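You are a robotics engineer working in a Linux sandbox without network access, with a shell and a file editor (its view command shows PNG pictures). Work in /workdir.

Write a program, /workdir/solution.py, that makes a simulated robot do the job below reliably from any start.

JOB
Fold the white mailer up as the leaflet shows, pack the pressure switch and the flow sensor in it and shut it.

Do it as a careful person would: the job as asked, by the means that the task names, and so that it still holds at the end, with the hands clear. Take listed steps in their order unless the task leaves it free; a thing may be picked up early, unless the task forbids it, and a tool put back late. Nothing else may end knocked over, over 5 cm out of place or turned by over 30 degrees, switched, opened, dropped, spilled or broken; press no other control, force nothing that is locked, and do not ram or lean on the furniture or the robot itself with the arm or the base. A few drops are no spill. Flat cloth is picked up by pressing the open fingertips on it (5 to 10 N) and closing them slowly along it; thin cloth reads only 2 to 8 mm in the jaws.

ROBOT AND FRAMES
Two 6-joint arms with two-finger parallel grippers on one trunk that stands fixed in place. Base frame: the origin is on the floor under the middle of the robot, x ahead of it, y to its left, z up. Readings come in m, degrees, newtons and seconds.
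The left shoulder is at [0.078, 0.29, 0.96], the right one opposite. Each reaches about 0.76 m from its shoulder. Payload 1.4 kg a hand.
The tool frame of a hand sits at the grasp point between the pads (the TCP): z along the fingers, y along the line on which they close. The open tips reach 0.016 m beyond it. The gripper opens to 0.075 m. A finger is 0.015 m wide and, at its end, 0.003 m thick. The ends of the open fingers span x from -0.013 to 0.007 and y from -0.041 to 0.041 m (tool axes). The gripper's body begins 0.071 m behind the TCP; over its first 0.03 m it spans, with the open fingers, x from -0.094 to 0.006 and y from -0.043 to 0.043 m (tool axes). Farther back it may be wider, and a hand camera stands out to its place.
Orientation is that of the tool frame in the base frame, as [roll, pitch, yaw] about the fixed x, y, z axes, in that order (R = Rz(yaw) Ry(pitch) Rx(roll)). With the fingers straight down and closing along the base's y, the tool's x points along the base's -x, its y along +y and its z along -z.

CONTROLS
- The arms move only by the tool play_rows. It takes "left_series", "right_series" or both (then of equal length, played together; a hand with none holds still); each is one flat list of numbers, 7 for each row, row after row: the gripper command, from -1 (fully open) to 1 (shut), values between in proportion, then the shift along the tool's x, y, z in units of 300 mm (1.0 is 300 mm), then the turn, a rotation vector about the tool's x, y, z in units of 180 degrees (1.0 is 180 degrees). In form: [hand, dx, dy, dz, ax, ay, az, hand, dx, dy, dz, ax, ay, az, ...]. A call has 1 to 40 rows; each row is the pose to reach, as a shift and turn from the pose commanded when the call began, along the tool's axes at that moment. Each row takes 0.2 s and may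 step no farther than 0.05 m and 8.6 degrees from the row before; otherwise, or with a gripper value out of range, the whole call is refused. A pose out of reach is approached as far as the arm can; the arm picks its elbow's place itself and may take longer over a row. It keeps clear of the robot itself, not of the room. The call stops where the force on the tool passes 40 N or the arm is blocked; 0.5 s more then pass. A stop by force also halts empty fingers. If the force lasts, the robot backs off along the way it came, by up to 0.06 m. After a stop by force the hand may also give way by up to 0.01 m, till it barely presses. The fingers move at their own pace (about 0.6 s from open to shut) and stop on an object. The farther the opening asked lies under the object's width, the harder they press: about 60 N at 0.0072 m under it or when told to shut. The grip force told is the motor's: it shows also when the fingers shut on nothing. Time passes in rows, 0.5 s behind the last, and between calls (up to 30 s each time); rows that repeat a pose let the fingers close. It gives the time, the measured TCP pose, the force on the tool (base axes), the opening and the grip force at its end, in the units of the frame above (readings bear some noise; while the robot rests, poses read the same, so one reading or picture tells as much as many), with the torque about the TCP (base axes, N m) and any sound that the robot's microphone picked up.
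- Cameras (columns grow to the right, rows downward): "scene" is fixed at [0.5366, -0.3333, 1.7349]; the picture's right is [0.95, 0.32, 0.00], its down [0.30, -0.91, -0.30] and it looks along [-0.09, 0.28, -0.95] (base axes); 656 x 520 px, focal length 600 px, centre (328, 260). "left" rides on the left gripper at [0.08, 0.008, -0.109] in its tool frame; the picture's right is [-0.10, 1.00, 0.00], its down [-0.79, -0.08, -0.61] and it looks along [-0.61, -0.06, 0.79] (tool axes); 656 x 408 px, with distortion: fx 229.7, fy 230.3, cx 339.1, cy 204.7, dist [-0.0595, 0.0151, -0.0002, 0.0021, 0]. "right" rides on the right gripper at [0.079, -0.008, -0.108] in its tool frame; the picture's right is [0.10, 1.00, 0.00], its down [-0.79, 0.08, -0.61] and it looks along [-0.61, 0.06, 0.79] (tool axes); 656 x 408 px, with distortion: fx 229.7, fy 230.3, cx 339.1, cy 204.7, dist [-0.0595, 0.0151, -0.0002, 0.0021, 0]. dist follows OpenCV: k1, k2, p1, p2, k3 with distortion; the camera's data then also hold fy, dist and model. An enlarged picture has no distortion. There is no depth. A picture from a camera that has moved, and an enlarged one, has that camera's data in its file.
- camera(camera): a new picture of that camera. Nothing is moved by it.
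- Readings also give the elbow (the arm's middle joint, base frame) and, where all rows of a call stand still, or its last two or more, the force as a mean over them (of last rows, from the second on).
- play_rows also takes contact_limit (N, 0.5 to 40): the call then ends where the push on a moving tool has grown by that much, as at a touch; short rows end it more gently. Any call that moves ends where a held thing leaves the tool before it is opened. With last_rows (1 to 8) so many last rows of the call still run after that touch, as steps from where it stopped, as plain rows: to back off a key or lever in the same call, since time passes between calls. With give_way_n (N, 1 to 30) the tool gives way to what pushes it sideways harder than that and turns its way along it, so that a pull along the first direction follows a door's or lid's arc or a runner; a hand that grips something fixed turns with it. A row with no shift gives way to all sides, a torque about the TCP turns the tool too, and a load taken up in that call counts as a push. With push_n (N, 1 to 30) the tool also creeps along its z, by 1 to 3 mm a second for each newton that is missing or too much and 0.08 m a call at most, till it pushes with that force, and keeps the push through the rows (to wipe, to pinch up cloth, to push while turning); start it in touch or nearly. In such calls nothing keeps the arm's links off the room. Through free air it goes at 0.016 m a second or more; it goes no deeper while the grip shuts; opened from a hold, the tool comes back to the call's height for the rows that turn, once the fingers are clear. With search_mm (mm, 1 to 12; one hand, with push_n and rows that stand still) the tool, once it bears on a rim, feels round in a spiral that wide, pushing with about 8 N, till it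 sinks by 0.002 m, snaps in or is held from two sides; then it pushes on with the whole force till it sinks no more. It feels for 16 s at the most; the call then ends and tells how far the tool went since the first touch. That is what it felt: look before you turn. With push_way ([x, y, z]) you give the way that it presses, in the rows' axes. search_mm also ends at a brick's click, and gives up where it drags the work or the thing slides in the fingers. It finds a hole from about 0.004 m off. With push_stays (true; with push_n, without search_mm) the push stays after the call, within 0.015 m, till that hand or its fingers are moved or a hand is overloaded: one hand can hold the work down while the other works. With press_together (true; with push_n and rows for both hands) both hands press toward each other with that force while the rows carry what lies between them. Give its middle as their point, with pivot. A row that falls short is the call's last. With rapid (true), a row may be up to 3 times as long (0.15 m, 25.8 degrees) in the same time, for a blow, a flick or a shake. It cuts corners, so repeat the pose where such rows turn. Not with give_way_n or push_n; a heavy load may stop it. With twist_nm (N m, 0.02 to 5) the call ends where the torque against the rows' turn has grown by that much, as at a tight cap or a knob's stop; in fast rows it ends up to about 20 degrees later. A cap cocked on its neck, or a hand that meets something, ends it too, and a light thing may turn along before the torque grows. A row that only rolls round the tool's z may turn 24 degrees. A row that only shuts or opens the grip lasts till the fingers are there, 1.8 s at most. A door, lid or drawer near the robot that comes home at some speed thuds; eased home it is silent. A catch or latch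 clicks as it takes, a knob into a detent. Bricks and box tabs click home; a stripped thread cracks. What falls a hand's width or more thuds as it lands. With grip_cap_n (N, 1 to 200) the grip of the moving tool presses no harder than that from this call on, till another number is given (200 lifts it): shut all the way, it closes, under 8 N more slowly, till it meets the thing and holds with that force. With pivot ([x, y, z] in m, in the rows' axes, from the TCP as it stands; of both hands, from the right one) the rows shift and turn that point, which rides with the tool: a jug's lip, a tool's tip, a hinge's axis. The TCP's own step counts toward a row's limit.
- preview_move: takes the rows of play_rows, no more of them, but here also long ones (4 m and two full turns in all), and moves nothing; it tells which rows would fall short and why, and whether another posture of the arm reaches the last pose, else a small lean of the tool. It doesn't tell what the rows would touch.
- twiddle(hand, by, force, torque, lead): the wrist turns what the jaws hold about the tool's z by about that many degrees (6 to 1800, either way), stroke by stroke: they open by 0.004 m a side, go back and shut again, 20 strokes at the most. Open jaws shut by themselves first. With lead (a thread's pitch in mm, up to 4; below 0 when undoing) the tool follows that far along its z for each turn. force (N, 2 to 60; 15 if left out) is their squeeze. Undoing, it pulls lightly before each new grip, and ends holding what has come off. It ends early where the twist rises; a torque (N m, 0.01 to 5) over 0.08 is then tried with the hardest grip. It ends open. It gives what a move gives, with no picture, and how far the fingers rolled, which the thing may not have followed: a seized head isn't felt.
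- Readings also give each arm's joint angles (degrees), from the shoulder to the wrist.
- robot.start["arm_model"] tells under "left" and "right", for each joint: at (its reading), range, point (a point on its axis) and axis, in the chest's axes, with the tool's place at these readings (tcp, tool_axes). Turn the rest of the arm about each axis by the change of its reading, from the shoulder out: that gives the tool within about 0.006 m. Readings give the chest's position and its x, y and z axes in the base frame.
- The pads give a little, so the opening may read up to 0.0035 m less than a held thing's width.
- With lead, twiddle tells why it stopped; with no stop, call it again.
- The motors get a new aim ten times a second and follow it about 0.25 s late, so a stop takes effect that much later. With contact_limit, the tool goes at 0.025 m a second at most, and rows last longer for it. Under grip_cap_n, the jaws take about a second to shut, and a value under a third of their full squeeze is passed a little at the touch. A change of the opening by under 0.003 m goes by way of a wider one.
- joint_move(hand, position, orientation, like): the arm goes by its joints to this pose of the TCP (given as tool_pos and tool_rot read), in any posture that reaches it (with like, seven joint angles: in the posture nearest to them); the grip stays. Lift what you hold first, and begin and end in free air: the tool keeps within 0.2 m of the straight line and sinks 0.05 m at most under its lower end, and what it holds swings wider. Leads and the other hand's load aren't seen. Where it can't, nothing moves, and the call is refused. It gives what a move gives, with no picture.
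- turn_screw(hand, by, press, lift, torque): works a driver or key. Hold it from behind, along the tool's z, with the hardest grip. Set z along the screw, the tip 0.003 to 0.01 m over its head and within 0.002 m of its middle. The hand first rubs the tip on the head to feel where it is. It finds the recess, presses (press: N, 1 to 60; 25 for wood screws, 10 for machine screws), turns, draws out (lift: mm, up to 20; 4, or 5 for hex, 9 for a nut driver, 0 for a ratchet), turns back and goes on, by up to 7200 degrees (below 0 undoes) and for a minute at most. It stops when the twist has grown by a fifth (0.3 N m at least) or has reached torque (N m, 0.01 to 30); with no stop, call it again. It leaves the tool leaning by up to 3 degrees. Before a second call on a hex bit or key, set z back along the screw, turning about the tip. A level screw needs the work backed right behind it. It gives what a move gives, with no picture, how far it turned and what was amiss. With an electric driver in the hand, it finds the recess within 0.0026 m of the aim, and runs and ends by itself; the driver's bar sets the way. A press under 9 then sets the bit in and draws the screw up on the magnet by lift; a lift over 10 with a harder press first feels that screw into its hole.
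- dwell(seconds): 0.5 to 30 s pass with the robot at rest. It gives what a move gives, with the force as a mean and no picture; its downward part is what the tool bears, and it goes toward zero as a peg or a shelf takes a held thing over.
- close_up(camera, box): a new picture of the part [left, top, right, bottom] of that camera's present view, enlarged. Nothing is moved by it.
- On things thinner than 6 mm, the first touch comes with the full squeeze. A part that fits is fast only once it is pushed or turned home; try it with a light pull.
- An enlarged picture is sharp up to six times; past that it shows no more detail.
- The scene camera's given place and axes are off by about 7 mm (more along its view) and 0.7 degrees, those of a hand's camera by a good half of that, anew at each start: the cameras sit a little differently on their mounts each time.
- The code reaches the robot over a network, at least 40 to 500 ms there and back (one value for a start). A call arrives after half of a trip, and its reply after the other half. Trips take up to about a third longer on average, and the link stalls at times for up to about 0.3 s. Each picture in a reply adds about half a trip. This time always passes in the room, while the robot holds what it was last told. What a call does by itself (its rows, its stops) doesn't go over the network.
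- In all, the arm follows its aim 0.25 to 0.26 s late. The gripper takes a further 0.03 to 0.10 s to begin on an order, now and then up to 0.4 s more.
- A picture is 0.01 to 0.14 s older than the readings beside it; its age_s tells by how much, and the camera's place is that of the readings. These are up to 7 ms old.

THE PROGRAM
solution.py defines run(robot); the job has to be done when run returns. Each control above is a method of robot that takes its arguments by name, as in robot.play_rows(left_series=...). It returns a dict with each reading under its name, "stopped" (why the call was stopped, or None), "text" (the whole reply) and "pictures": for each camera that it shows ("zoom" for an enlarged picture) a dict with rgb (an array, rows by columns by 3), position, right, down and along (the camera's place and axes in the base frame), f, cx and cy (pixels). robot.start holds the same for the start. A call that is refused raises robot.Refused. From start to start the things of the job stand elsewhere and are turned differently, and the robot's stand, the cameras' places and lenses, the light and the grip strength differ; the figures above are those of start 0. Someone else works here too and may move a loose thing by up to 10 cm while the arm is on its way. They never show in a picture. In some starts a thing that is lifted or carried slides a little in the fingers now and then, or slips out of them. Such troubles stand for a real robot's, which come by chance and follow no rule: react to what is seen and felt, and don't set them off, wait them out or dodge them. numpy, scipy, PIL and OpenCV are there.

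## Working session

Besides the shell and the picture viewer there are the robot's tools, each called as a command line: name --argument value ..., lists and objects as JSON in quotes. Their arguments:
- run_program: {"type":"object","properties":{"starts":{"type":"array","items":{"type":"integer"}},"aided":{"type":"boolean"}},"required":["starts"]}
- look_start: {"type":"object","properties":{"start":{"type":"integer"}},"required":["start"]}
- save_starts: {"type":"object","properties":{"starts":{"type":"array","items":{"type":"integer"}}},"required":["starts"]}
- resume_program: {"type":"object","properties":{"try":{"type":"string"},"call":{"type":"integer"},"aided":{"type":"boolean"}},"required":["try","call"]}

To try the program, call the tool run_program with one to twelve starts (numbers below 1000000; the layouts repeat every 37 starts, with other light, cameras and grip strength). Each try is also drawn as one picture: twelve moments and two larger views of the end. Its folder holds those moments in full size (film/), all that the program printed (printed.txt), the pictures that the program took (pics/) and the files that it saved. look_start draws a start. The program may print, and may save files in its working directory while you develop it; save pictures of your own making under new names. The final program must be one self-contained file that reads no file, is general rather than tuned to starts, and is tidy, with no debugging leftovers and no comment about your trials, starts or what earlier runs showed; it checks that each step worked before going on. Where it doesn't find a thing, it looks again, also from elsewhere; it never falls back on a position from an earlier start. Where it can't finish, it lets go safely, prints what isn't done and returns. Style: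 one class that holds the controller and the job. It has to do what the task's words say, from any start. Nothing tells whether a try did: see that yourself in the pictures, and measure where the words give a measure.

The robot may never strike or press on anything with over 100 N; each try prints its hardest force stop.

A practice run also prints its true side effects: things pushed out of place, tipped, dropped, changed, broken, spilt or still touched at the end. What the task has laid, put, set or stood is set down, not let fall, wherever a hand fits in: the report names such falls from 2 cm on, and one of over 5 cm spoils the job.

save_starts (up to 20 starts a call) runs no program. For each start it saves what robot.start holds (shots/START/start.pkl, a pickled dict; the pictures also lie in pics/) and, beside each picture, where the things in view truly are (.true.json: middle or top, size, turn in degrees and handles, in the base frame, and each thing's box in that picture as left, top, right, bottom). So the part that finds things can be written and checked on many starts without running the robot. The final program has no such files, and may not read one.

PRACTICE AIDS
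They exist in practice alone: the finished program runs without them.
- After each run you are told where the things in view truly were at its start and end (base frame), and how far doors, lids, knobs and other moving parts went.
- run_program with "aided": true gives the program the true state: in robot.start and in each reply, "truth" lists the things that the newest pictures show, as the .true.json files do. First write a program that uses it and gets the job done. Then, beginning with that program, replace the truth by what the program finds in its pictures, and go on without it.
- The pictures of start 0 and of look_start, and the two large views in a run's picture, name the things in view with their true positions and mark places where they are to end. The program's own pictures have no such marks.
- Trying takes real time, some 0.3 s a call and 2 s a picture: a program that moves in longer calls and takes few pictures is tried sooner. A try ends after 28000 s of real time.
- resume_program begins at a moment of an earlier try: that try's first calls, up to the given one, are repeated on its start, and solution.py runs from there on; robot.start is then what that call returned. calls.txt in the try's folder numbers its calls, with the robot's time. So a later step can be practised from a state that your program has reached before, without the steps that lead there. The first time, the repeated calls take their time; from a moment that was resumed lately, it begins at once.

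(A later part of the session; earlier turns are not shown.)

```bash
cd /workdir && ls && wc -l src/*.py && cat src/d_acts.py
```

```text
ana.py
b.sh
build.py
cal1.py
cal2.py
cal3.py
cal4.py
cal5.py
chk.py
clr.py
dev
dry.py
exp
fmap.py
g1.py
geo0.py
lay.py
mk.py
mont.py
o.sh
ovl.py
pics
reach.py
rect.py
runs
shots
show.sh
solution.py
src
st1.py
start0
t1.py
t2.py
t3.py
t4.py
t5.py
v
x.py
  333 src/a_geo.py
  184 src/b_vis.py
  140 src/c_find.py
  405 src/d_acts.py
   50 src/e_plan.py
  411 src/f_class.py
  412 src/g_job.py
 1935 total


# ---------------------------------------------------------------- what the hands do, in the mailer's frame
# An act is a list of beats. A beat is one hand's move, or a tuple of moves that both hands make together,
# or a dict of the angles that creases have come to, or the share of its way that the mailer is taken by the moves that follow.

Move = namedtuple("Move", "side hand opening force moment", defaults=(0, 0 * Z, 0 * Z))


def moves_of(beat):
    return [beat] if isinstance(beat, Move) else list(beat)


def placed(frame, move):
    return Move(move.side, frame @ move.hand, move.opening, frame[:3, :3] @ move.force, frame[:3, :3] @ move.moment)


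def led(move, motion=np.eye(4), press=0):
    """A hold carried along with a motion, pressing down with so many newtons."""
    return Move(move.side, motion @ move.hand, move.opening, -press * Z)


def backed(move, distance, opening):
    return Move(move.side, move.hand @ pose(-distance * Z), opening)


def braced(hold, pusher, press):
    """A hold that sets itself against most of the other hand's level push."""
    force = -0.7 * pusher.force * (1, 1, 0)
    return hold._replace(force=force - press * Z, moment=np.cross((pusher.hand - hold.hand)[:3, 3], force))


def taking(hold, distance, opening):
    return [backed(hold, distance, opening), backed(hold, 0, opening), backed(hold, 0, 0)]


def leaving(hold, distance, opening):
    return taking(hold, distance, opening)[::-1]


def in_panel(name, shape, spot, along, camera_side, ahead=0):
    """A hand that lies in a panel's plane, so that its jaws close on the card."""
    return folded(name, shape) @ aim((*spot, CARD / 2 + ahead), (*along, 0), (*camera_side, 0))


def off_panel(name, shape, spot, behind):
    """A point behind a panel, on the side that ends up outside."""
    return carry(folded(name, shape), (*spot, CARD / 2 - behind))


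def refold(name, shape, **angles):
    """The motion of a panel when some creases change to these angles."""
    return folded(name, {**shape, **angles}) @ inv(folded(name, shape))


def viewpoint(side, target, heading, lean, distance, roll=0):
    """A shut hand whose camera looks at a point, past the fingers."""
    ray = leaning(heading, lean)
    eye = aim(target - distance * ray, ray, leaning(heading, lean - 90)) @ turn(Z, roll) @ turn(Y, 17)
    return Move(side, eye @ pose((-80, 0, 125)))


def outward(side, point):
    """The heading from a shoulder to a point."""
    return atan(point[1] + side * SHOULDER_Y, point[0] - SHOULDER_X)


SPOTS = np.array([(-115, 0), (115, 0), (0, -20), (0, 165), (-170, 0), (170, 0), (-55, 130), (55, 130)])


def sliding(start, goal, spots):
    """Two fingertips press on the flat blank and drag it from one place to another."""
    def fingers(share, height, press=0, drag=0):
        here, onward = frames_at(start + np.outer((share, share + 0.01), goal - start))
        moves = []
        for side, spot in zip(HANDS, spots):
            tip, next_tip = (carry(frame, (*spot, CARD + height)) for frame in (here, onward))
            heading, reach = outward(side, tip), norm(tip[:2] - (SHOULDER_X, -side * SHOULDER_Y))
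            hand = aim(tip, leaning(heading, np.interp(reach, (180, 300, 420, 620), (-14, 0, 6, 42))), leaning(heading, -90))
            moves.append(placed(inv(here), Move(side, hand, 0, drag * unit(next_tip - tip) - press * Z)))
        return [float(share), tuple(moves)]

    drag = [beat for share in (*np.linspace(0, 1, 9), 1) for beat in fingers(share, 0, 13, 7)]
    return fingers(0, 45) + fingers(0, 4) + fingers(0, 0) + fingers(0, 0, 13) + drag + fingers(1, 0, 13) + fingers(1, 1) + fingers(1, 80)


def prying(tilt, opening, press, height=CARD, shut=False):
    """The left hand stands with one finger on the floor; the other one is at the front wall's edge."""
    inner = pose((-35, -44 + 0.4 * (opening - 63), height)) @ turn(X, -tilt) @ aim(0 * Z, -Z, -X)
    return Move(LEFT, inner @ pose(-(opening / 2 + 2) * Y), 0 if shut else opening, -press * Z)


PRY_DOWN = [prying(-3, 72, 0, 50), prying(-3, 72, 0, 8), prying(-3, 72, 13), prying(-3, 63, 13), prying(-3, 63, 18)]
PRY_UP = [prying(-3, 63, 22, shut=True)] + [prying(tilt, 63, 22, shut=True) for tilt in (1, 5, 10, 15, 19)]
PRY_OFF = [prying(19, 75, 8), prying(19, 75, 0), prying(19, 75, 0, 60)]


def front_pusher(angle, radius=44, behind=5, force=0, lean=55):
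    tip = off_panel("front", {"front": angle}, (30, -51.5 - radius), behind)
    return Move(RIGHT, aim(tip, leaning(105, lean), -X), 0, force * np.array([0, sin(angle), cos(angle)]))


UNDER_FRONT = [front_pusher(30, 95), front_pusher(0, 75, -4), front_pusher(0, 44, -4), front_pusher(22, 42)]


def overfolding(angle):
    """Pushes the front wall from that angle as far over as it goes, so that it springs back nearly upright."""
    return ([front_pusher(a, force=3 * (a > 80)) for a in np.arange(163, angle - 10, -15)[::-1]]
            + [front_pusher(a) for a in (140, 120, 100, 80, 60)] + [front_pusher(60, 80, 15), {"front": 74}])


def pinning(spot, heading):
    """The left hand comes down and presses on the card."""
    def finger(height, press=0):
        return Move(LEFT, aim((*spot, CARD) - height * leaning(heading, 22), leaning(heading, 30), -X), 0, -press * Z)

    return [finger(70), finger(25), finger(4), finger(0), finger(0, 3), finger(0, 12)]


def floor_raised(angle):
    return turn(X, -angle, PANELS["back"].hinge)


def floor_lifter(angle):
    move = front_pusher(14, np.interp(angle, (15, 55), (42, 30)), 4)
    return move._replace(hand=pose(carry(floor_raised(angle), move.hand[:3, 3]), move.hand[:3, :3]))


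PIN_BACK, PIN_FLOOR = pinning((0, 92), -50), pinning((10, 20), 0)
RAISE_FLOOR = [beat for angle in (5, 15, 25, 40, 55, 70, 82, 92, 92, 75, 60, 45, 30, 18, 8)
               for beat in ({"back": angle, "tip": -angle}, floor_lifter(angle))] + [{"back": 38, "tip": 0, "front": 30}]
LAY_FLOOR = [led(PIN_FLOOR[-1], pose(carry(floor_raised(angle), (0, 20, 7)) - (0, 20, CARD))) for angle in (90, 65, 45, 30, 15, 0)] + PIN_FLOOR[-3:]
FIRST_FOLDS = ([{}] + PRY_DOWN + UNDER_FRONT[:2] + PRY_UP + UNDER_FRONT[2:] + PRY_OFF + PIN_BACK + RAISE_FLOOR + LAY_FLOOR
               + overfolding(30))


def front_hold(side, shape):
    return Move(side, in_panel("front", shape, (side * 45, -81.5), (0, 1), (-1, 0)))


def slant_front_hold(side, shape):
    return Move(side, in_panel("front", shape, (side * 42, -80), (-side * sin(28), cos(28)), (side, 0)))


def lid_hold(side, shape):
    return Move(side, in_panel("lid", shape, (side * 56, 160), (-side * cos(35), -sin(35)), (0, -1)))


def ear_hold(side, shape):
    return Move(side, in_panel(("back ear", side), shape, (side * 99, 84), (-side * cos(40), -sin(40)), (0, -1)))


def wall_hold(side, _):
    return Move(side, aim((side * 80, 0, 32), leaning(90, 55), -Y))


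def raising_back(angle):
    """Folds the back wall far over by its left ear, taking the mailer along to where the arm can do so."""
    def hold(back, press):
        return led(ear_hold(LEFT, {"back": back}), press=press)

    act = []
    for share in np.linspace(0, 1, 7)[1:]:
        back = angle + share * (100 - angle)
        act += [share, {"back": back}, hold(back, 2)]
    return act + [hold(back, 3) for back in (115, 130, 144, 144, 125, 105, 78)] + [{"back": 70}]


def carrying(hold):
    return [beat for share in np.linspace(0, 1, 7)[1:] for beat in (share, {}, led(hold))]


def steadying(side, back):
    """The hand on the lid stands the back wall at an angle and presses down along it."""
    return lid_hold(side, {"back": back})._replace(force=-8 * np.array([0, cos(back), sin(back)]) - 0.05 * (back - 70) * Y)


def folding_ears(side, shape):
    """A finger pushes first the back ear and then the front ear far round."""
    def finger(end, angle, radius=None, behind=6, up=0):
        name = ("back ear" if end > 0 else "front ear", side)
        if end > 0:
            tilt, swing, height, usual = np.interp(angle, (0, 60), (24, 10)), -angle / 10, 24, 27 + angle / 10
        else:
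            tilt, swing, height, usual = np.interp(angle, (0, 140), (25, -10)), 0, 18, 35 + max(0, angle - 60) / 14
        tip = off_panel(name, {**shape, name: angle}, (side * (80 + (radius or usual)), end * (51.5 + height)), behind) + up * Z
        return Move(side, pose(tip) @ turn(X, tilt) @ turn(Z, side * swing) @ aim(0 * Z, leaning(90 + 90 * side, 48), side * X))

    def swing_in(end):
        return [finger(end, a) for a in (0, 20, 40, 60, 80, 100, 120, 135, 150, 150)] + [finger(end, a, 40, 9) for a in (120, 90, 60)]

    above = finger(-1, 60, 60, 8, 45)
    return ([finger(1, 0, 75, 20, 30), finger(1, 0, 65, 20), finger(1, 0, 30, 20)] + swing_in(1)
            + [finger(-1, 35, 70, 0, 15), finger(-1, 0, 66, 16, 5), finger(-1, 0, 35, 14)] + swing_in(-1)
            + [above, {("back ear", side): 68, ("front ear", side): 68}])


def ear_jaws(side, u, v, height, opening=0):
    """Jaws that reach over the front wall and straddle both ears of a side, the outer finger at u."""
    return Move(side, aim((side * (u - opening / 2), v, height), leaning(90, np.interp(height, (12, 28), (43, 56))), -Y), opening)


def pinching_ears(side):
    """The other hand stands the back wall upright for the pinch, and then bends the lid out of the side panels' way."""
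    jaws = [ear_jaws(side, *numbers) for numbers in ((106, -20, 100, 40), (106, 0, 62, 40), (106, 8, 34, 40), (80, 8, 30, 30),
                                                     (79, 6, 24, 10), (80, 4, 12, 8), (79, 4, 12), (79, 4, 12))]
    return (jaws[:4] + [steadying(-side, 96)] + jaws[4:] + [led(jaws[-1], press=3)]
            + [lid_hold(-side, {"back": 92, "lid": lid}) for lid in (0, -12, -24, -24, -10)]
            + [{"back": 92, "lid": -9, ("front ear", side): 92, ("back ear", side): 92, ("back ear", -side): 88}])


def wall_jaws(side, u, height, lean, opening=0, force=(0, 0)):
    """The inner finger's tip at a place in the side wall's section; the hand leans outward."""
    middle = (side * (u + opening / 2 * cos(lean)), -3, height - opening / 2 * sin(lean))
    return Move(side, pose(middle) @ turn(Y, side * lean) @ aim(0 * Z, leaning(90, 30), -Y), opening, np.array([side * force[0], 0, force[1]]))


def under_side(side, hold):
    """The holding hand rolls the mailer so that the other one gets under the side panel."""
    rolled = led(hold, turn(Y, -9 * side, (-83 * side, 0, 0)))
    return [wall_jaws(side, 215, 60, 55), led(hold), (rolled, wall_jaws(side, 215, 30, 55)), wall_jaws(side, 212, 12, 55),
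            wall_jaws(side, 178, 12, 55), wall_jaws(side, 178, 30, 55), led(hold), hold]


def raising_side(side, angles=(25, 35, 45, 55, 65, 75, 82, 88)):
    radii = np.interp(angles, (20, 60), (97, 90))
    return [wall_jaws(side, 83.3 + r * cos(a), 1.5 + r * sin(a), 55, 0, (-sin(a), cos(a))) for a, r in zip(angles, radii)]


def creasing_side(side, hold):
    """Raises a side panel and lets it spring back halfway, where it keeps the ears in."""
    return (under_side(side, hold) + raising_side(side) + raising_side(side, (100, 112, 112, 90, 70, 50))
            + [wall_jaws(side, 190, 100, 55), {("outer", side): 52, ("top", side): 5, ("inner", side): 5}])


def standing_side(side):
    """Stands a side panel upright that has been creased before."""
    return [wall_jaws(side, 200, 90, 55), wall_jaws(side, 180, 48, 55)] + raising_side(side)[1:]


def rolling(side):
    """One finger rolls the inner wall over the ears while the other one stays outside the outer wall."""
    act = []
    for angle in range(15, 151, 15):
        u, height = 80 - 33 * sin(angle) + 4.85 * cos(angle), 56.6 + 33 * cos(angle) + 4.85 * sin(angle)
        lean = np.interp(angle, (0, 45, 90, 135, 170), (55, 50, 30, 10, 0))
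        opening = max(0, (np.interp(angle, (0, 30, 120, 170), (85, 89, 88, 85.5)) - u) / cos(lean))
        act.append(wall_jaws(side, u, height, lean, opening, (-2.5 * max(cos(angle), 0), -2.5 * sin(angle))))
    return act


def clamping(side):
    """The jaws close on the double wall while they rise, so that the tab gets over the floor."""
    return [wall_jaws(side, *numbers) for numbers in ((66, 29, 2, 20), (71, 33, 4, 10), (80, 37, 6), (80, 37, 6), (80, 34, 0))]


def squaring_front(side, angle):
    """The jaws turn the front wall from that angle till its ears stand on the floor."""
    return [led(slant_front_hold(side, {"front": a}), press=8) for a in (*np.linspace(angle, 95, 6), 95)] + [{"front": 92, ("front ear", side): 88}]


def easing_walls(ear_pinch):
    """Front and back wall lean a little inward when their ears stand on the floor; both hands set them upright."""
    pinch = led(ear_pinch, refold("back", {"back": 92.7}, back=88))
    front = led(slant_front_hold(-pinch.side, {"front": 88}), press=8)
    return [(pinch, front)] * 3 + [{"front": 88, "back": 88}]


def locking(side, press):
    """The jaws press down on the double wall; once they slip, they drag its tab into the slot."""
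    return [wall_jaws(side, 80, 33, 0, 0, (0, -press))] * 2


def off_side(side):
    return [wall_jaws(side, 65, 30, 0, 30)] * 2 + [led(wall_jaws(side, 65, 90, 0, 30), pose(-30 * Y))]


Grasp = namedtuple("Grasp", "hand lean short opening awkward")


def all_grasps():
    """The hand's poses on an item, in the item's frame, from the handiest to the most awkward."""
    leans = (*range(-10, 41, 7), 43, 47, 50)
    end, skew, lean, cant, short = np.array(list(itertools.product((0, 180), range(-35, 36, 5), leans, range(-15, 16, 5), (0, 6, 12, 18))), float).T
    hands = turn(Z, skew) @ turn(X, cant) @ turn(Y, -lean) @ aim(0 * Z, -Z, -X)
    tips = hands[:, :3, 2] * (10, 10, 0) + np.outer(-short, X) + np.outer(4 + np.abs(cant) / 4, Z)
    awkward = (skew / 12) ** 2 + (cant / 8) ** 2 + ((lean - 32) / 20) ** 2 + short / 5
    return Grasp(*(column[np.argsort(awkward)] for column in (turn(Z, end) @ pose(tips) @ hands, lean, short, 57 + np.abs(skew) / 2, awkward)))


GRASPS = all_grasps()
BAYS = (-26, 26)


def picking(hand, opening):
    """The right hand comes down on an item, takes it and lifts it; backward, this sets it down."""
    over = Move(RIGHT, pose(25 * Z) @ hand, opening)
    return [led(backed(over, 40, opening), pose(10 * Z)), over, Move(RIGHT, hand, opening)] + [Move(RIGHT, hand)] * 6 + [Move(RIGHT, pose(45 * Z) @ hand)]


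def stowing(u, grasp=Grasp(*(column[0] for column in GRASPS)), width=32):
    """The right hand sets an item down in the mailer, lengthwise from front to back; one that hangs askew turns flat in the jaws."""
    def jaws(height, opening=0, press=0):
        return Move(RIGHT, aim((u, 8 - 0.8 * grasp.short, height), leaning(90, np.clip(grasp.lean, 30, 42 - grasp.short / 2)), -Y), opening, -press * Z)

    return ([led(jaws(105), pose(-15 * Y)), jaws(80), jaws(18), jaws(9), jaws(9, 0, 4), jaws(9, 0, 4), jaws(9, 0, 1)]
            + [jaws(9, width + 10)] * 3 + [led(jaws(95, width + 10), pose(-5 * Y))])


def swinging_tuck(shape):
    """The right hand takes the tuck from the side and turns it over, while the left one holds the lid."""
    def pinch(angle):
        return Move(RIGHT, in_panel("tuck", {**shape, "tuck": angle}, (40, 226), (-cos(12), -sin(12)), (0, -1)))

    begun = shape.get("tuck", 0)
    return (taking(pinch(begun), 70, 38) + [led(lid_hold(LEFT, shape), press=6)] + [pinch(a) for a in (*np.linspace(begun, 104, 8), 90, 75, 60)]
            + leaving(pinch(53), 70, 30) + [{"tuck": 53}])


def wing_jaws(side, shape, u, ahead, opening=0, v=None):
    """The pushing finger's tip at u, so far ahead of the lid; the other finger is behind it."""
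    spot = (side * u, v or 143 + (u - 52) * 0.3)
    return Move(side, in_panel("lid", shape, spot, (-side * cos(32), -sin(32)), (0, -1), ahead - opening / 2), opening)


def swinging_wing(side, shape, holds):
    """The jaws take a wing and swing it round its crease."""
    def pinch(angle):
        return Move(side, in_panel(("wing", side), {**shape, ("wing", side): angle}, (side * 92, 146), (-side * cos(24), -sin(24)), (0, -1)))

    begun = shape.get(("wing", side), 0)
    return (taking(pinch(begun), 75, 38) + [led(hold, press=4) for hold in holds] + [pinch(a) for a in (*np.linspace(begun, 90, 7), 75, 60)]
            + leaving(pinch(48), 50, 22) + [{("wing", side): 47}])


def flattening_wing(side, shape, holds):
    """A finger sweeps the wing on, and the jaws end up pressing it flat on the lid."""
    def jaws(a):
        reach = np.interp(shape["lid"], (15, 45), (30, 16)) * sin(a)
        move = wing_jaws(side, shape, 72 + 30 * cos(a), reach - 4 * cos(a), reach + 24, np.interp(a, (90, 160), (149, 143)))
        return move._replace(force=-2 * side * (a > 80) * sin(a) * X)

    return ([wing_jaws(side, shape, 135, 30, 36, 170), wing_jaws(side, shape, 118, 17, 42, 160)]
            + [(jaws(a), *(braced(hold, jaws(a), 6) for hold in holds)) for a in range(40, 161, 20)]
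            + [wing_jaws(side, shape, 50, 7, 24)] + [(wing_hold(side, shape), *map(led, holds))] * 3 + [{("wing", side): 172}])


def wing_hold(side, shape):
    return wing_jaws(side, shape, 52, 1.5)


def tilting_lid(shape):
    """Both hands bring the lid forward till the roots of its wings are between the side walls."""
    return [beat for lid in np.linspace(shape["lid"], 44, 4)[1:]
            for beat in ({"lid": lid}, tuple(wing_hold(side, {**shape, "lid": lid}) for side in HANDS))]


def off_wing(side, shape):
    return [wing_jaws(side, shape, *numbers) for numbers in ((52, 1.5), (55, 9, 18), (62, 14, 26), (80, 14, 26, 160), (125, 10, 26, 185))] + [{("wing", side): 95}]


TUCK_U = 17  # Beside the front wall's thumb notch.


def astride(front_finger, lean, opening, force):
    """The right hand with one finger ahead of the other, the front one at a point."""
    hand = pose(front_finger) @ turn(X, lean) @ aim(opening / 2 * Y, leaning(180, 20), X)
    return Move(RIGHT, hand, opening, np.array(force, float))


def tuck_jaws(shape, lean, gap, force=(0, 0, 0), behind=0):
    """One finger on the outside of the tuck, the other one that gap behind the lid."""
    front = off_panel("tuck", shape, (TUCK_U, 242), CARD / 2 + behind)
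    normal = folded("lid", shape)[:3, 2]
    span = (off_panel("lid", shape, (0, 150), CARD / 2) - front) @ normal / (turn(X, lean)[:3, 1] @ normal)
    return astride(front, lean, min(72, max(0, span) + gap), force)


def folding_tuck(hold, shape):
    def jaws(a):
        force = np.interp(a, (60, 105), (1, 4)) * np.array([0, -cos(0.85 * a + 42), -sin(0.85 * a + 42)])
        return tuck_jaws({**shape, "tuck": a}, 20, np.interp(a, (50, 80), (8, 0)), force)

    start = tuck_jaws({**shape, "tuck": 42}, 20, 16, behind=6)
    return [backed(start, 40, start.opening), start] + [(jaws(a), braced(hold, jaws(a), 3)) for a in range(45, 106, 15)] + [{"tuck": 108}]


def lowering_lid(hold, shape):
    """Both hands swing the lid down till the tuck's edge is inside the front wall."""
    jaws = {lid: tuck_jaws({**shape, "lid": lid, "tuck": 113}, 20 + 0.6 * (lid - 43), 3, (0, 3, -2)) for lid in (43, 50, 57, 63, 68)}
    return [(move, braced(led(hold, refold("lid", shape, lid=lid)), move, 2)) for lid, move in jaws.items()] + [{"lid": 68}]


def shutting(hold, shape):
    """The right hand's back finger takes the lid over and presses it home; its front finger then sets the front wall upright."""
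    def finger(lid, press, lean=5, opening=55):
        tip = off_panel("lid", {**shape, "lid": lid}, (TUCK_U, 174.6), CARD / 2)
        return astride(tip - opening * turn(X, lean)[:3, 1], lean, opening, -press * Z)

    def drawn(distance, rise):
        return led(backed(hold, distance, 18), pose(-rise * folded("lid", shape)[:3, 2]))

    return ([(finger(69, 4, 30, 44), led(hold)), finger(69, 4, 15, 50), finger(69, 4), drawn(0, 5), drawn(10, 6), drawn(50, 10), drawn(70, 20)]
            + [finger(78, 5), finger(85, 6), finger(90, 8), finger(92, 12), finger(92, 12), finger(92, 10, 18, 58)] + [finger(92, 10, 18, 37)] * 3
            + [finger(92, 6, 18, 58), finger(88, 0, 18, 58), finger(45, 0, 18, 58), {"lid": 91, "tuck": 90, ("wing", LEFT): 95, ("wing", RIGHT): 95}])
```

```bash
cd /workdir && cat src/f_class.py
```

```text
# ---------------------------------------------------------------- the controller and the job

Shot = namedtuple("Shot", "camera joints mount view flat pixel")


class Snag(Exception):
    """A step did not go as it should."""


def require(condition, trouble):
    if not condition:
        raise Snag(trouble)


def true_camera(camera, joints, mount, faults):
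    if camera == SCENE:
        return mount @ nudge(faults)
    return true_hand(camera, joints, faults) @ mount @ nudge(faults[6:12])


class MailerPacker:
    """Drives both arms and does the job."""

    def __init__(self, robot):
        self.robot, self.reading = robot, robot.start
        self.faults = {camera: np.zeros(len(spread)) for camera, spread in FAULT_SPREAD.items()}
        self.orders, self.moves, self.holders = {}, {}, set()
        for side in HANDS:
            self.rest_as_read(side, JAWS)
        self.shape, self.things, self.bench = {"x": 380, "y": 0, "yaw": 0}, {}, None
        self.clicks, self.packed, self.last_pick = 0, {}, None
        self.chance = np.random.default_rng(0)

    # ------------------------------------------------------------ moving

    @property
    def place(self):
        return np.array([self.shape[key] for key in PLACE[:3]], float)

    @property
    def frame(self):
        return lying(*self.place)

    def angle(self, crease):
        return self.shape.get(crease, 0)

    def read_hand(self, side):
        rotation = Rotation.from_euler("xyz", self.reading[HANDS[side] + "_tool_rot"], degrees=True).as_matrix()
        return pose(1e3 * np.array(self.reading[HANDS[side] + "_tool_pos"]) - BENCH * Z, rotation) @ pose(TIP * Z)

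    def hand(self, side):
        return true_hand(side, solve(side, self.read_hand(side)), self.faults[side])

    def opening(self, side):
        return 1e3 * self.reading[HANDS[side] + "_opening"]

    def laden(self, side):
        """Whether a hand has one of the items in its jaws."""
        return self.moves[side].opening == 0 and self.opening(side) > 14

    def balls(self, side):
        return hull(side, solve(side, self.hand(side)), self.opening(side))

    def hold(self, side):
        """A hand's last move, in the mailer's frame."""
        return placed(inv(self.frame), self.moves[side])

    def rest_as_read(self, side, opening):
        self.orders[side], self.moves[side] = self.read_hand(side), Move(side, self.hand(side), opening)

    def play(self, rows, grip):
        """Plays rows of {side: (pose as the motors read it, opening)}."""
        for _ in range(len(rows) // 40 + 4):
            batch, series = rows[:40], {}
            for side in rows[0]:
                steps = inv(self.orders[side] @ pose(-TIP * Z)) @ np.array([row[side][0] for row in batch]) @ pose(-TIP * Z)
                jaws = np.clip([1 - 2 * row[side][1] / JAWS for row in batch], -1, 1)
                numbers = np.column_stack([jaws, steps[:, :3, 3] / 300, Rotation.from_matrix(steps[:, :3, :3]).as_rotvec() / np.pi])
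                series[HANDS[side] + "_series"] = numbers.ravel().tolist()
            try:
                self.reading = self.robot.play_rows(**series, grip_cap_n=grip)
            except self.robot.Refused as refusal:
                raise Snag(f"a move was refused ({refusal})") from refusal
            self.clicks += "click" in str(self.reading.get("heard"))
            stopped = self.reading["stopped"]
            if stopped:
                done = max(int((re.findall(r"row (\d+)", stopped) or [1])[0]) - 1, 0)
                self.orders = {side: self.read_hand(side) for side in HANDS}
                require("left the tool" in stopped, stopped)
                rows = self.in_short_rows(rows[min(done, len(rows) - 1):])
                continue
            self.orders.update({side: order for side, (order, _) in batch[-1].items()})
            short = np.array(re.findall(r"short by ([\d.]+) m and ([\d.]+) deg", self.reading["text"]), float).reshape(-1, 2)
            require((short < (0.012, 8)).all(), "an arm could not follow")
            rows = rows[40:]
            if not rows:
                return
        raise Snag("a move was stopped again and again")

    def in_short_rows(self, rows):
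        short, last = [], dict(self.orders)
        for row in rows:
            ends = {side: (last[side] @ pose(-TIP * Z), order @ pose(-TIP * Z)) for side, (order, _) in row.items()}
            count = int(max(max(np.divide(apart(*pair), (47, 8.4))) for pair in ends.values())) + 1
            parts = {side: between(*pair, np.arange(1, count + 1) / count) @ pose(TIP * Z) for side, pair in ends.items()}
            short += [{side: (parts[side][k], row[side][1]) for side in row} for k in range(count)]
            last.update({side: order for side, (order, _) in row.items()})
        return short

    def go(self, beats, pace=14, grip=200):
        """Makes moves given in the world frame, by at most pace mm a row."""
        moves, rows = dict(self.moves), []
        sides = {move.side for beat in beats for move in moves_of(beat)}
        for beat in beats:
            before, moves = moves, {**moves, **{move.side: move for move in moves_of(beat)}}
            pairs = [(before[side], moves[side]) for side in sides]
            count = int(max(max(*np.divide(apart(a.hand, b.hand), (pace, 8.2)), norm(a.force - b.force) / 4.1) for a, b in pairs)) + 1
            shares, orders = np.arange(1, count + 1) / count, {}
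            for a, b in pairs:
                joints = true_joints(a.side, between(a.hand, b.hand, shares), self.faults[a.side])
                require((joints > JOINT_RANGE[:, 0] - (3, 3, -12, 3, 3, 3)).all() and (joints < JOINT_RANGE[:, 1] + 3).all(), "a place is out of reach")
                pushes = np.outer(1 - shares, np.r_[a.force, a.moment]) + np.outer(shares, np.r_[b.force, b.moment])
                orders[a.side] = chain(a.side, joints + strain(a.side, joints, pushes))[0]
            rows += [{side: (orders[side][k], moves[side].opening) for side in sides} for k in range(count)]
        try:
            self.play(self.in_short_rows(rows), grip)
        except Snag:
            self.moves = {side: Move(side, self.hand(side), self.opening(side) * (self.opening(side) > 10)) for side in HANDS}
            raise
        self.moves = moves

    def perform(self, act, goal=None, **manner):
        """Does an act on the mailer, which may take it to another place, and notes what becomes of it."""
        start, shape, beats = self.place, dict(self.shape), []
        for beat in act:
            if isinstance(beat, dict):
                shape.update(beat)
            elif isinstance(beat, float):
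                shape.update(zip(PLACE, start + beat * (goal - start)))
            else:
                beats.append([placed(lying(*(shape[key] for key in PLACE[:3])), move) for move in moves_of(beat)])
        self.go(beats, **manner)
        self.shape = shape

    def travel(self, move):
        """Takes a hand through free air to a move given in the world frame, round all that is in the way."""
        side, faults = move.side, self.faults[move.side]
        start, goal = (true_joints(side, m.hand, faults) for m in (self.moves[side], move))
        card, other, radii = cKDTree(card_points(self.shape)), self.balls(-side), BALL_RADII.copy()
        radii[0] += 38 * self.laden(side)

        def room(joints):
            balls = hull(side, solve(side, true_hand(side, joints, faults)), move.opening)
            near = np.minimum(card.query(balls, distance_upper_bound=70)[0], balls[..., 2]) - radii
            return np.min([near.min(1), self.things_room(balls, radii), arms_room(balls, other), 22 + 4 * joint_room(joints).min(1)], 0)

        spread = self.chance.normal(size=(300, 6)) * self.chance.uniform(0.2, 1.5, (300, 1)) * (18, 14, 18, 22, 22, 10)
        on_the_way = start + self.chance.random((300, 1)) * (goal - start)
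        shifted = pose(self.chance.normal((0, 0, 50), 60, (300, 3))) @ chain(side, on_the_way)[0]
        detours = np.vstack([on_the_way + spread - (0, 8, 0, 0, 0, 0), solve(side, shifted)])
        corners, lack = route(start, goal, room, 22, np.array([1.5, 1.5, 2, 3, 4, 8]), detours)
        require(lack < 16, f"the {HANDS[side]} arm has no free way")
        hands = true_hand(side, np.vstack([line(a, b, 0.25) for a, b in zip(corners, corners[1:])]), faults)
        effort = np.cumsum(np.max(np.divide(apart(hands[:-1], hands[1:]), [[38], [7.3]]), 0))
        rows = np.searchsorted(effort, np.linspace(0, effort[-1], int(effort[-1]) + 2)[1:-1])
        self.go([Move(side, hand, move.opening) for hand in hands[rows]] + [move], pace=45)

    def begin(self, act, **manner):
        """Travels to an act's first move and does the rest of it."""
        self.travel(placed(self.frame, act[0]))
        if act[1:]:
            self.perform(act[1:], **manner)

    def gather(self, moves):
        """Takes both free hands to their moves, given in the mailer's frame."""
        def room(move):
            return arms_room(hull(move.side, solve(move.side, move.hand), move.opening), self.balls(-move.side))

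        first, second = sorted((placed(self.frame, move) for move in moves), key=room, reverse=True)
        if min(room(first), arms_room(*map(self.balls, HANDS))) < 15:
            self.park_both()
        self.travel(first)
        self.travel(second)

    def park(self, side):
        parked = true_hand(side, PARKED, self.faults[side])
        if apart(parked, self.moves[side].hand)[0] > 20:
            self.travel(Move(side, parked))

    def park_both(self):
        with contextlib.suppress(Snag):
            self.park(RIGHT)
        self.park(LEFT)
        self.park(RIGHT)

    # ------------------------------------------------------------ finding room

    def bench_room(self, points):
        """How far points lie inside the part of the bench that things were seen to lie on."""
        return -(points[..., :2] @ self.bench[:, :2].T + self.bench[:, 2]).max(-1)

    def things_room(self, points, radii=0):
        return np.min([(block_room(block, points) - radii).min(-1) for block in [TRUNK, *self.things.values()]], 0)

    def mailer_room(self, frames, shape):
        on_bench = self.bench_room(carry(frames, PANELS["floor"].outline)).min(-1) + 25
        return np.minimum(self.things_room(carry(frames, outline_points(shape, 20))), on_bench)

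    def leeway(self, act, goals, together=True):
        """For each goal of the mailer: an act's least leeway in joint ranges and clearances (1 is enough), and how cramped it is in all."""
        least, cramp, alive = np.full(len(goals), 9.0), np.zeros(len(goals)), np.arange(len(goals))

        def note(leeway):
            least[alive] = np.minimum(least[alive], leeway)
            cramp[alive] += np.exp(-2 * np.maximum(leeway, -30))

        def scenes():
            frames, done = frames_at(goals), {}
            for beat in act:
                if isinstance(beat, float):
                    frames, done = frames_at(self.place + beat * (goals - self.place)), {}
                elif isinstance(beat, dict):
                    yield frames, beat
                elif any(m.side not in done or max(np.divide(apart(m.hand, done[m.side].hand), (15, 6))) > 1 for m in moves_of(beat)):
                    done.update({move.side: move for move in moves_of(beat)})
                    yield frames, moves_of(beat)

        for frames, beat in scenes():
            for move in [] if isinstance(beat, dict) else beat:
                note(joint_room(solve(move.side, frames[alive] @ move.hand) - self.faults[move.side][:6]).min(1) / 6)
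                alive = alive[least[alive] >= min(-1.5, least[alive].max() - 1)]
        shape, arms = self.shape, {}
        for frames, beat in scenes():
            if isinstance(beat, dict):
                shape = {**shape, **beat}
                note(self.mailer_room(frames[alive], shape) / 12)
                alive = alive[least[alive] >= min(-1.5, least[alive].max() - 1)]
        alive = alive[np.argsort(cramp[alive])[:2000]]
        alive = alive[::len(alive) // 700 + 1]
        for frames, beat in scenes():
            for move in [] if isinstance(beat, dict) else beat:
                arms[move.side] = hull(move.side, solve(move.side, frames[alive] @ move.hand), move.opening)
                note((self.things_room(arms[move.side], BALL_RADII) - 4) / 10)
            if together and len(arms) == 2 and not isinstance(beat, dict):
                note((arms_room(arms[LEFT], arms[RIGHT]) - 4) / 10)
        return goals[alive], least[alive], cramp[alive]

    def hand_leeway(self, hands, opening, item, mind_mailer):
        """The right hand's leeway (1 is enough) at each of these poses on an item."""
        way = np.array([move.hand for move in picking(hands, opening)[:3]])
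        least = joint_room(true_joints(RIGHT, way, self.faults[RIGHT])).min((0, 2)) / 6
        alive = np.flatnonzero(least > 0)
        balls = hull(RIGHT, solve(RIGHT, hands[alive]), opening)
        rooms = [block_room(block, balls) for name, block in self.things.items() if name not in (item, TRAY)]
        rooms += [block_room(TRUNK, balls)] + mind_mailer * [cKDTree(card_points(self.shape)).query(balls, distance_upper_bound=70)[0]]
        below = np.minimum(balls[..., 2], block_room(self.things[TRAY], balls)) - BALL_RADII
        least[alive] = np.min([least[alive], (np.min(rooms, 0) - BALL_RADII).min(1) / 10, below[:, FINGERS:].min(1) / 8], 0)
        return least

    def fits_here(self, act):
        return self.leeway(act, self.place[None])[1][0]

    def station(self, act, places=STATIONS, together=True):
        """The best place for the mailer in an act, and the act's leeway there."""
        goals, least, cramp = self.leeway(act, places, together)
        best = np.argmin(cramp + norm((goals - self.place) * (1, 1, 2), axis=1) / 1500)
        return goals[best], least[best]

    # ------------------------------------------------------------ looking

    def shot(self, camera, around=None):
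        """A picture from a camera; given points, it is enlarged around them."""
        if around is None:
            picture = self.robot.camera(camera=CAMERAS[camera])["pictures"][CAMERAS[camera]]
        else:
            scene = self.robot.start["pictures"]["scene"]
            whole = make_view(scene, camera_pose(scene) @ nudge(self.faults[SCENE]), None) if camera == SCENE else self.shot(camera).view
            at, size = pixels(whole, around), np.array(whole.tone.shape[::-1])
            half = size / 2 * np.clip(1.1 * (np.ptp(at, axis=0) / size).max() + 0.05, 0.2, 0.9)
            middle = np.clip((at.min(0) + at.max(0)) / 2, half, size - half)
            picture = self.robot.close_up(camera=CAMERAS[camera], box=np.r_[middle - half, middle + half].astype(int).tolist())["pictures"]["zoom"]
        joints, mount = None, camera_pose(picture)
        if camera != SCENE:
            joints, mount = solve(camera, self.read_hand(camera)), inv(self.read_hand(camera)) @ mount
        eye = true_camera(camera, joints, mount, self.faults[camera])
        balls = np.vstack([np.column_stack([self.balls(side), BALL_RADII]) for side in HANDS])
        return Shot(camera, joints, mount, make_view(picture, eye, balls[norm(balls[:, :3] - eye[:3, 3], axis=1) > 50]), None, None)

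    def look(self, *sides, doubt=5, unsure=()):
        """Looks where the mailer is and how its creases stand, with these hands' cameras and the scene's.

        The creases named in unsure are sought over their whole range.
        """
        views = [self.shot(side).view for side in sides] + [self.shot(SCENE, card_points(self.shape)).view]
        return self.make_out(views, doubt, unsure)

    def make_out(self, views, doubt, unsure):
        def spread(shape, doubt):
            return {"x": doubt, "y": doubt, "yaw": doubt / 2, "z": 1, **play_of(shape)}

        def gauged(sight):
            shape = dict(sight.shape)
            for name in unsure:
                shape[name] = max(range(0, 135, 5), key=lambda angle: (matches(sight.views, {**shape, name: angle}, 3)[0] - 0.5).sum())
            return fit(sight.views, shape, spread(shape, 3))

        sight = gauged(fit(views, self.shape, spread(self.shape, doubt)))
        for view in views[:-1] + [None] if sight.agreement < 0.68 else []:
            found = find_mailer(view or self.shot(SCENE).view, self.shape, play_of(self.shape), 150).shape
            sight = max(sight, gauged(fit(views, found, spread(found, 4))), key=lambda s: s.count * s.agreement)
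        require(sight.agreement > 0.55, "the mailer could not be made out")
        before = self.place
        self.shape = {**sight.shape, "z": 0, "yaw": before[2] + wrap(sight.shape["yaw"] - before[2])}
        return norm((self.place - before) * (1, 1, 1.5))

    def vantage(self, side, target):
        """A steep view of a point from a place that the hand can well get to."""
        moves = [viewpoint(side, target, outward(side, target) + heading, lean, distance)
                 for lean, distance, heading in itertools.product(range(15, 70, 10), (380, 460, 560), (0, -25, 25))]
        return moves[np.argmax(np.minimum(self.view_leeway(side, moves), 1))]

    def view_leeway(self, side, moves):
        joints = solve(side, np.array([move.hand for move in moves]))
        balls = hull(side, joints)
        room = np.minimum(self.things_room(balls, BALL_RADII), arms_room(balls, self.balls(-side)))
        return np.min([joint_room(joints).min(1) / 4, room / 45, (joints[:, 1] + 45) / 10], 0)

    def calibration_views(self, side):
        """Views of the blank from postures as unlike each other as may be."""
        moves = []
        for heading, lean, distance, roll, x, y in self.chance.uniform((-45, 0, 270, -65, -25, 15), (45, 60, 360, 65, 25, 65), (600, 6)):
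            target = carry(self.frame, (x, y, 0))
            moves.append(viewpoint(side, target, outward(side, target) + heading, lean, distance, roll))
        joints = solve(side, np.array([move.hand for move in moves]))
        good = np.flatnonzero(self.view_leeway(side, moves) > 1)
        require(len(good) > 8, "there is no room to look at the blank")
        chosen = [good[norm(joints[good] - joints[good].mean(0), axis=1).argmin()]]
        while len(chosen) < 8:
            chosen.append(good[norm((joints[good, None] - joints[chosen]) * (1, 1, 1, 1, 1, 0.6), axis=2).min(1).argmax()])
        return [moves[k] for k in chosen[:1] + sorted(chosen[1:], key=lambda k: joints[k, 5])]

    def calibrate(self, shots):
        """Finds the faults of arms and cameras, and the blank's place, that make all shots of the flat blank agree."""
        spread = np.concatenate(list(FAULT_SPREAD.values()))

        def unpack(numbers):
            return dict(zip(FAULT_SPREAD, np.split(numbers[3:] * spread, (15, 30))))

        def misses(numbers):
            faults, blank = unpack(numbers), lying(*numbers[:3])
            eyes = [true_camera(s.camera, s.joints, s.mount, faults[s.camera]) for s in shots]
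            return [pixels(s.view._replace(pose=eye), carry(blank, s.flat)) - s.pixel for s, eye in zip(shots, eyes)]

        first = np.r_[self.place, np.concatenate(list(self.faults.values())) / spread]
        best = least_squares(lambda numbers: np.r_[0.7 * np.vstack(misses(numbers)).ravel(), numbers[3:]], first, loss="soft_l1", f_scale=2).x
        self.faults, self.shape = unpack(best), dict(zip(PLACE, best[:3]))
        return np.array([miss.std() + norm(miss.mean(0)) for miss in misses(best)])

    def blank_in(self, shot, reach):
        """A shot with the blank's edges marked in it, as a list of one; or an empty list."""
        lean = 0.7 if shot.camera == SCENE else 3.5
        sight = find_mailer(shot.view, self.shape, {"z": 12, "tip": lean, "roll": lean}, reach)
        sight = fit([shot.view], sight.shape, {"x": 4, "y": 4, "yaw": 2, "z": 6, "tip": lean / 2, "roll": lean / 2})
        edges = visible_edges(shot.view, sight.shape)
        seen = np.flatnonzero(matches([shot.view], sight.shape)[0] > 0.5)[::12]
        return [shot._replace(flat=edges.flat[seen], pixel=edges.pixel[seen])] if sight.agreement > 0.7 and sight.count > 120 else []

    def survey(self):
        """Finds the blank and what stands around it, and measures the arms and cameras against the blank."""
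        self.park_both()
        shots = self.blank_in(self.shot(SCENE), 360)
        for side in [] if shots else HANDS:
            self.travel(viewpoint(side, np.array([400., 0, 0]), 40 * side, 30, 480))
            shots += self.blank_in(self.shot(side), 360)
            self.park(side)
        require(shots, "the mailer was not found")
        self.shape = fit_blank(shots[0])
        self.find_surroundings()
        shots = self.blank_in(self.shot(SCENE, card_points(self.shape)), 60) or shots
        for side in HANDS:
            for move in self.calibration_views(side):
                with contextlib.suppress(Snag):
                    self.travel(move)
                shots += self.blank_in(self.shot(side), 100)
                misses = self.calibrate(shots)
            self.park(side)
            require(sum(shot.camera == side for shot in shots) >= 5, f"the {HANDS[side]} camera did not make the blank out")
        require(self.look() < 4 and np.median(misses) < 2, "the pictures of the blank do not agree")
        self.find_surroundings()

    def find_surroundings(self):
        self.things.pop(TRAY, None)
        found = {}
        for camera in (SCENE, RIGHT, LEFT):
            if camera != SCENE:
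                self.travel(viewpoint(camera, np.array([560., 60, 0]), 30 * camera, 45, 560))
            view = self.shot(camera).view
            found = {LEAFLET: found.get(LEAFLET) or find_leaflet(view, self.place[:2]),
                     TRAY: found.get(TRAY) or find_block(view, TRAY, self.place, 700, 0)}
            self.things.update({name: block for name, block in found.items() if block})
            if camera != SCENE:
                self.park(camera)
            if all(found.values()):
                break
        require(all(found.values()), "the tray or the leaflet was not found")
        tray, leaflet = (carry(found[name].frame, CORNERS * found[name].size) for name in (TRAY, LEAFLET))
        self.bench = ConvexHull(np.vstack([card_points(self.shape), tray, leaflet])[:, :2]).equations
        view = self.shot(SCENE, tray).view
        self.things.update({item: block for item in ITEMS for block in [find_block(view, item, tray.mean(0), 150)] if block})
```

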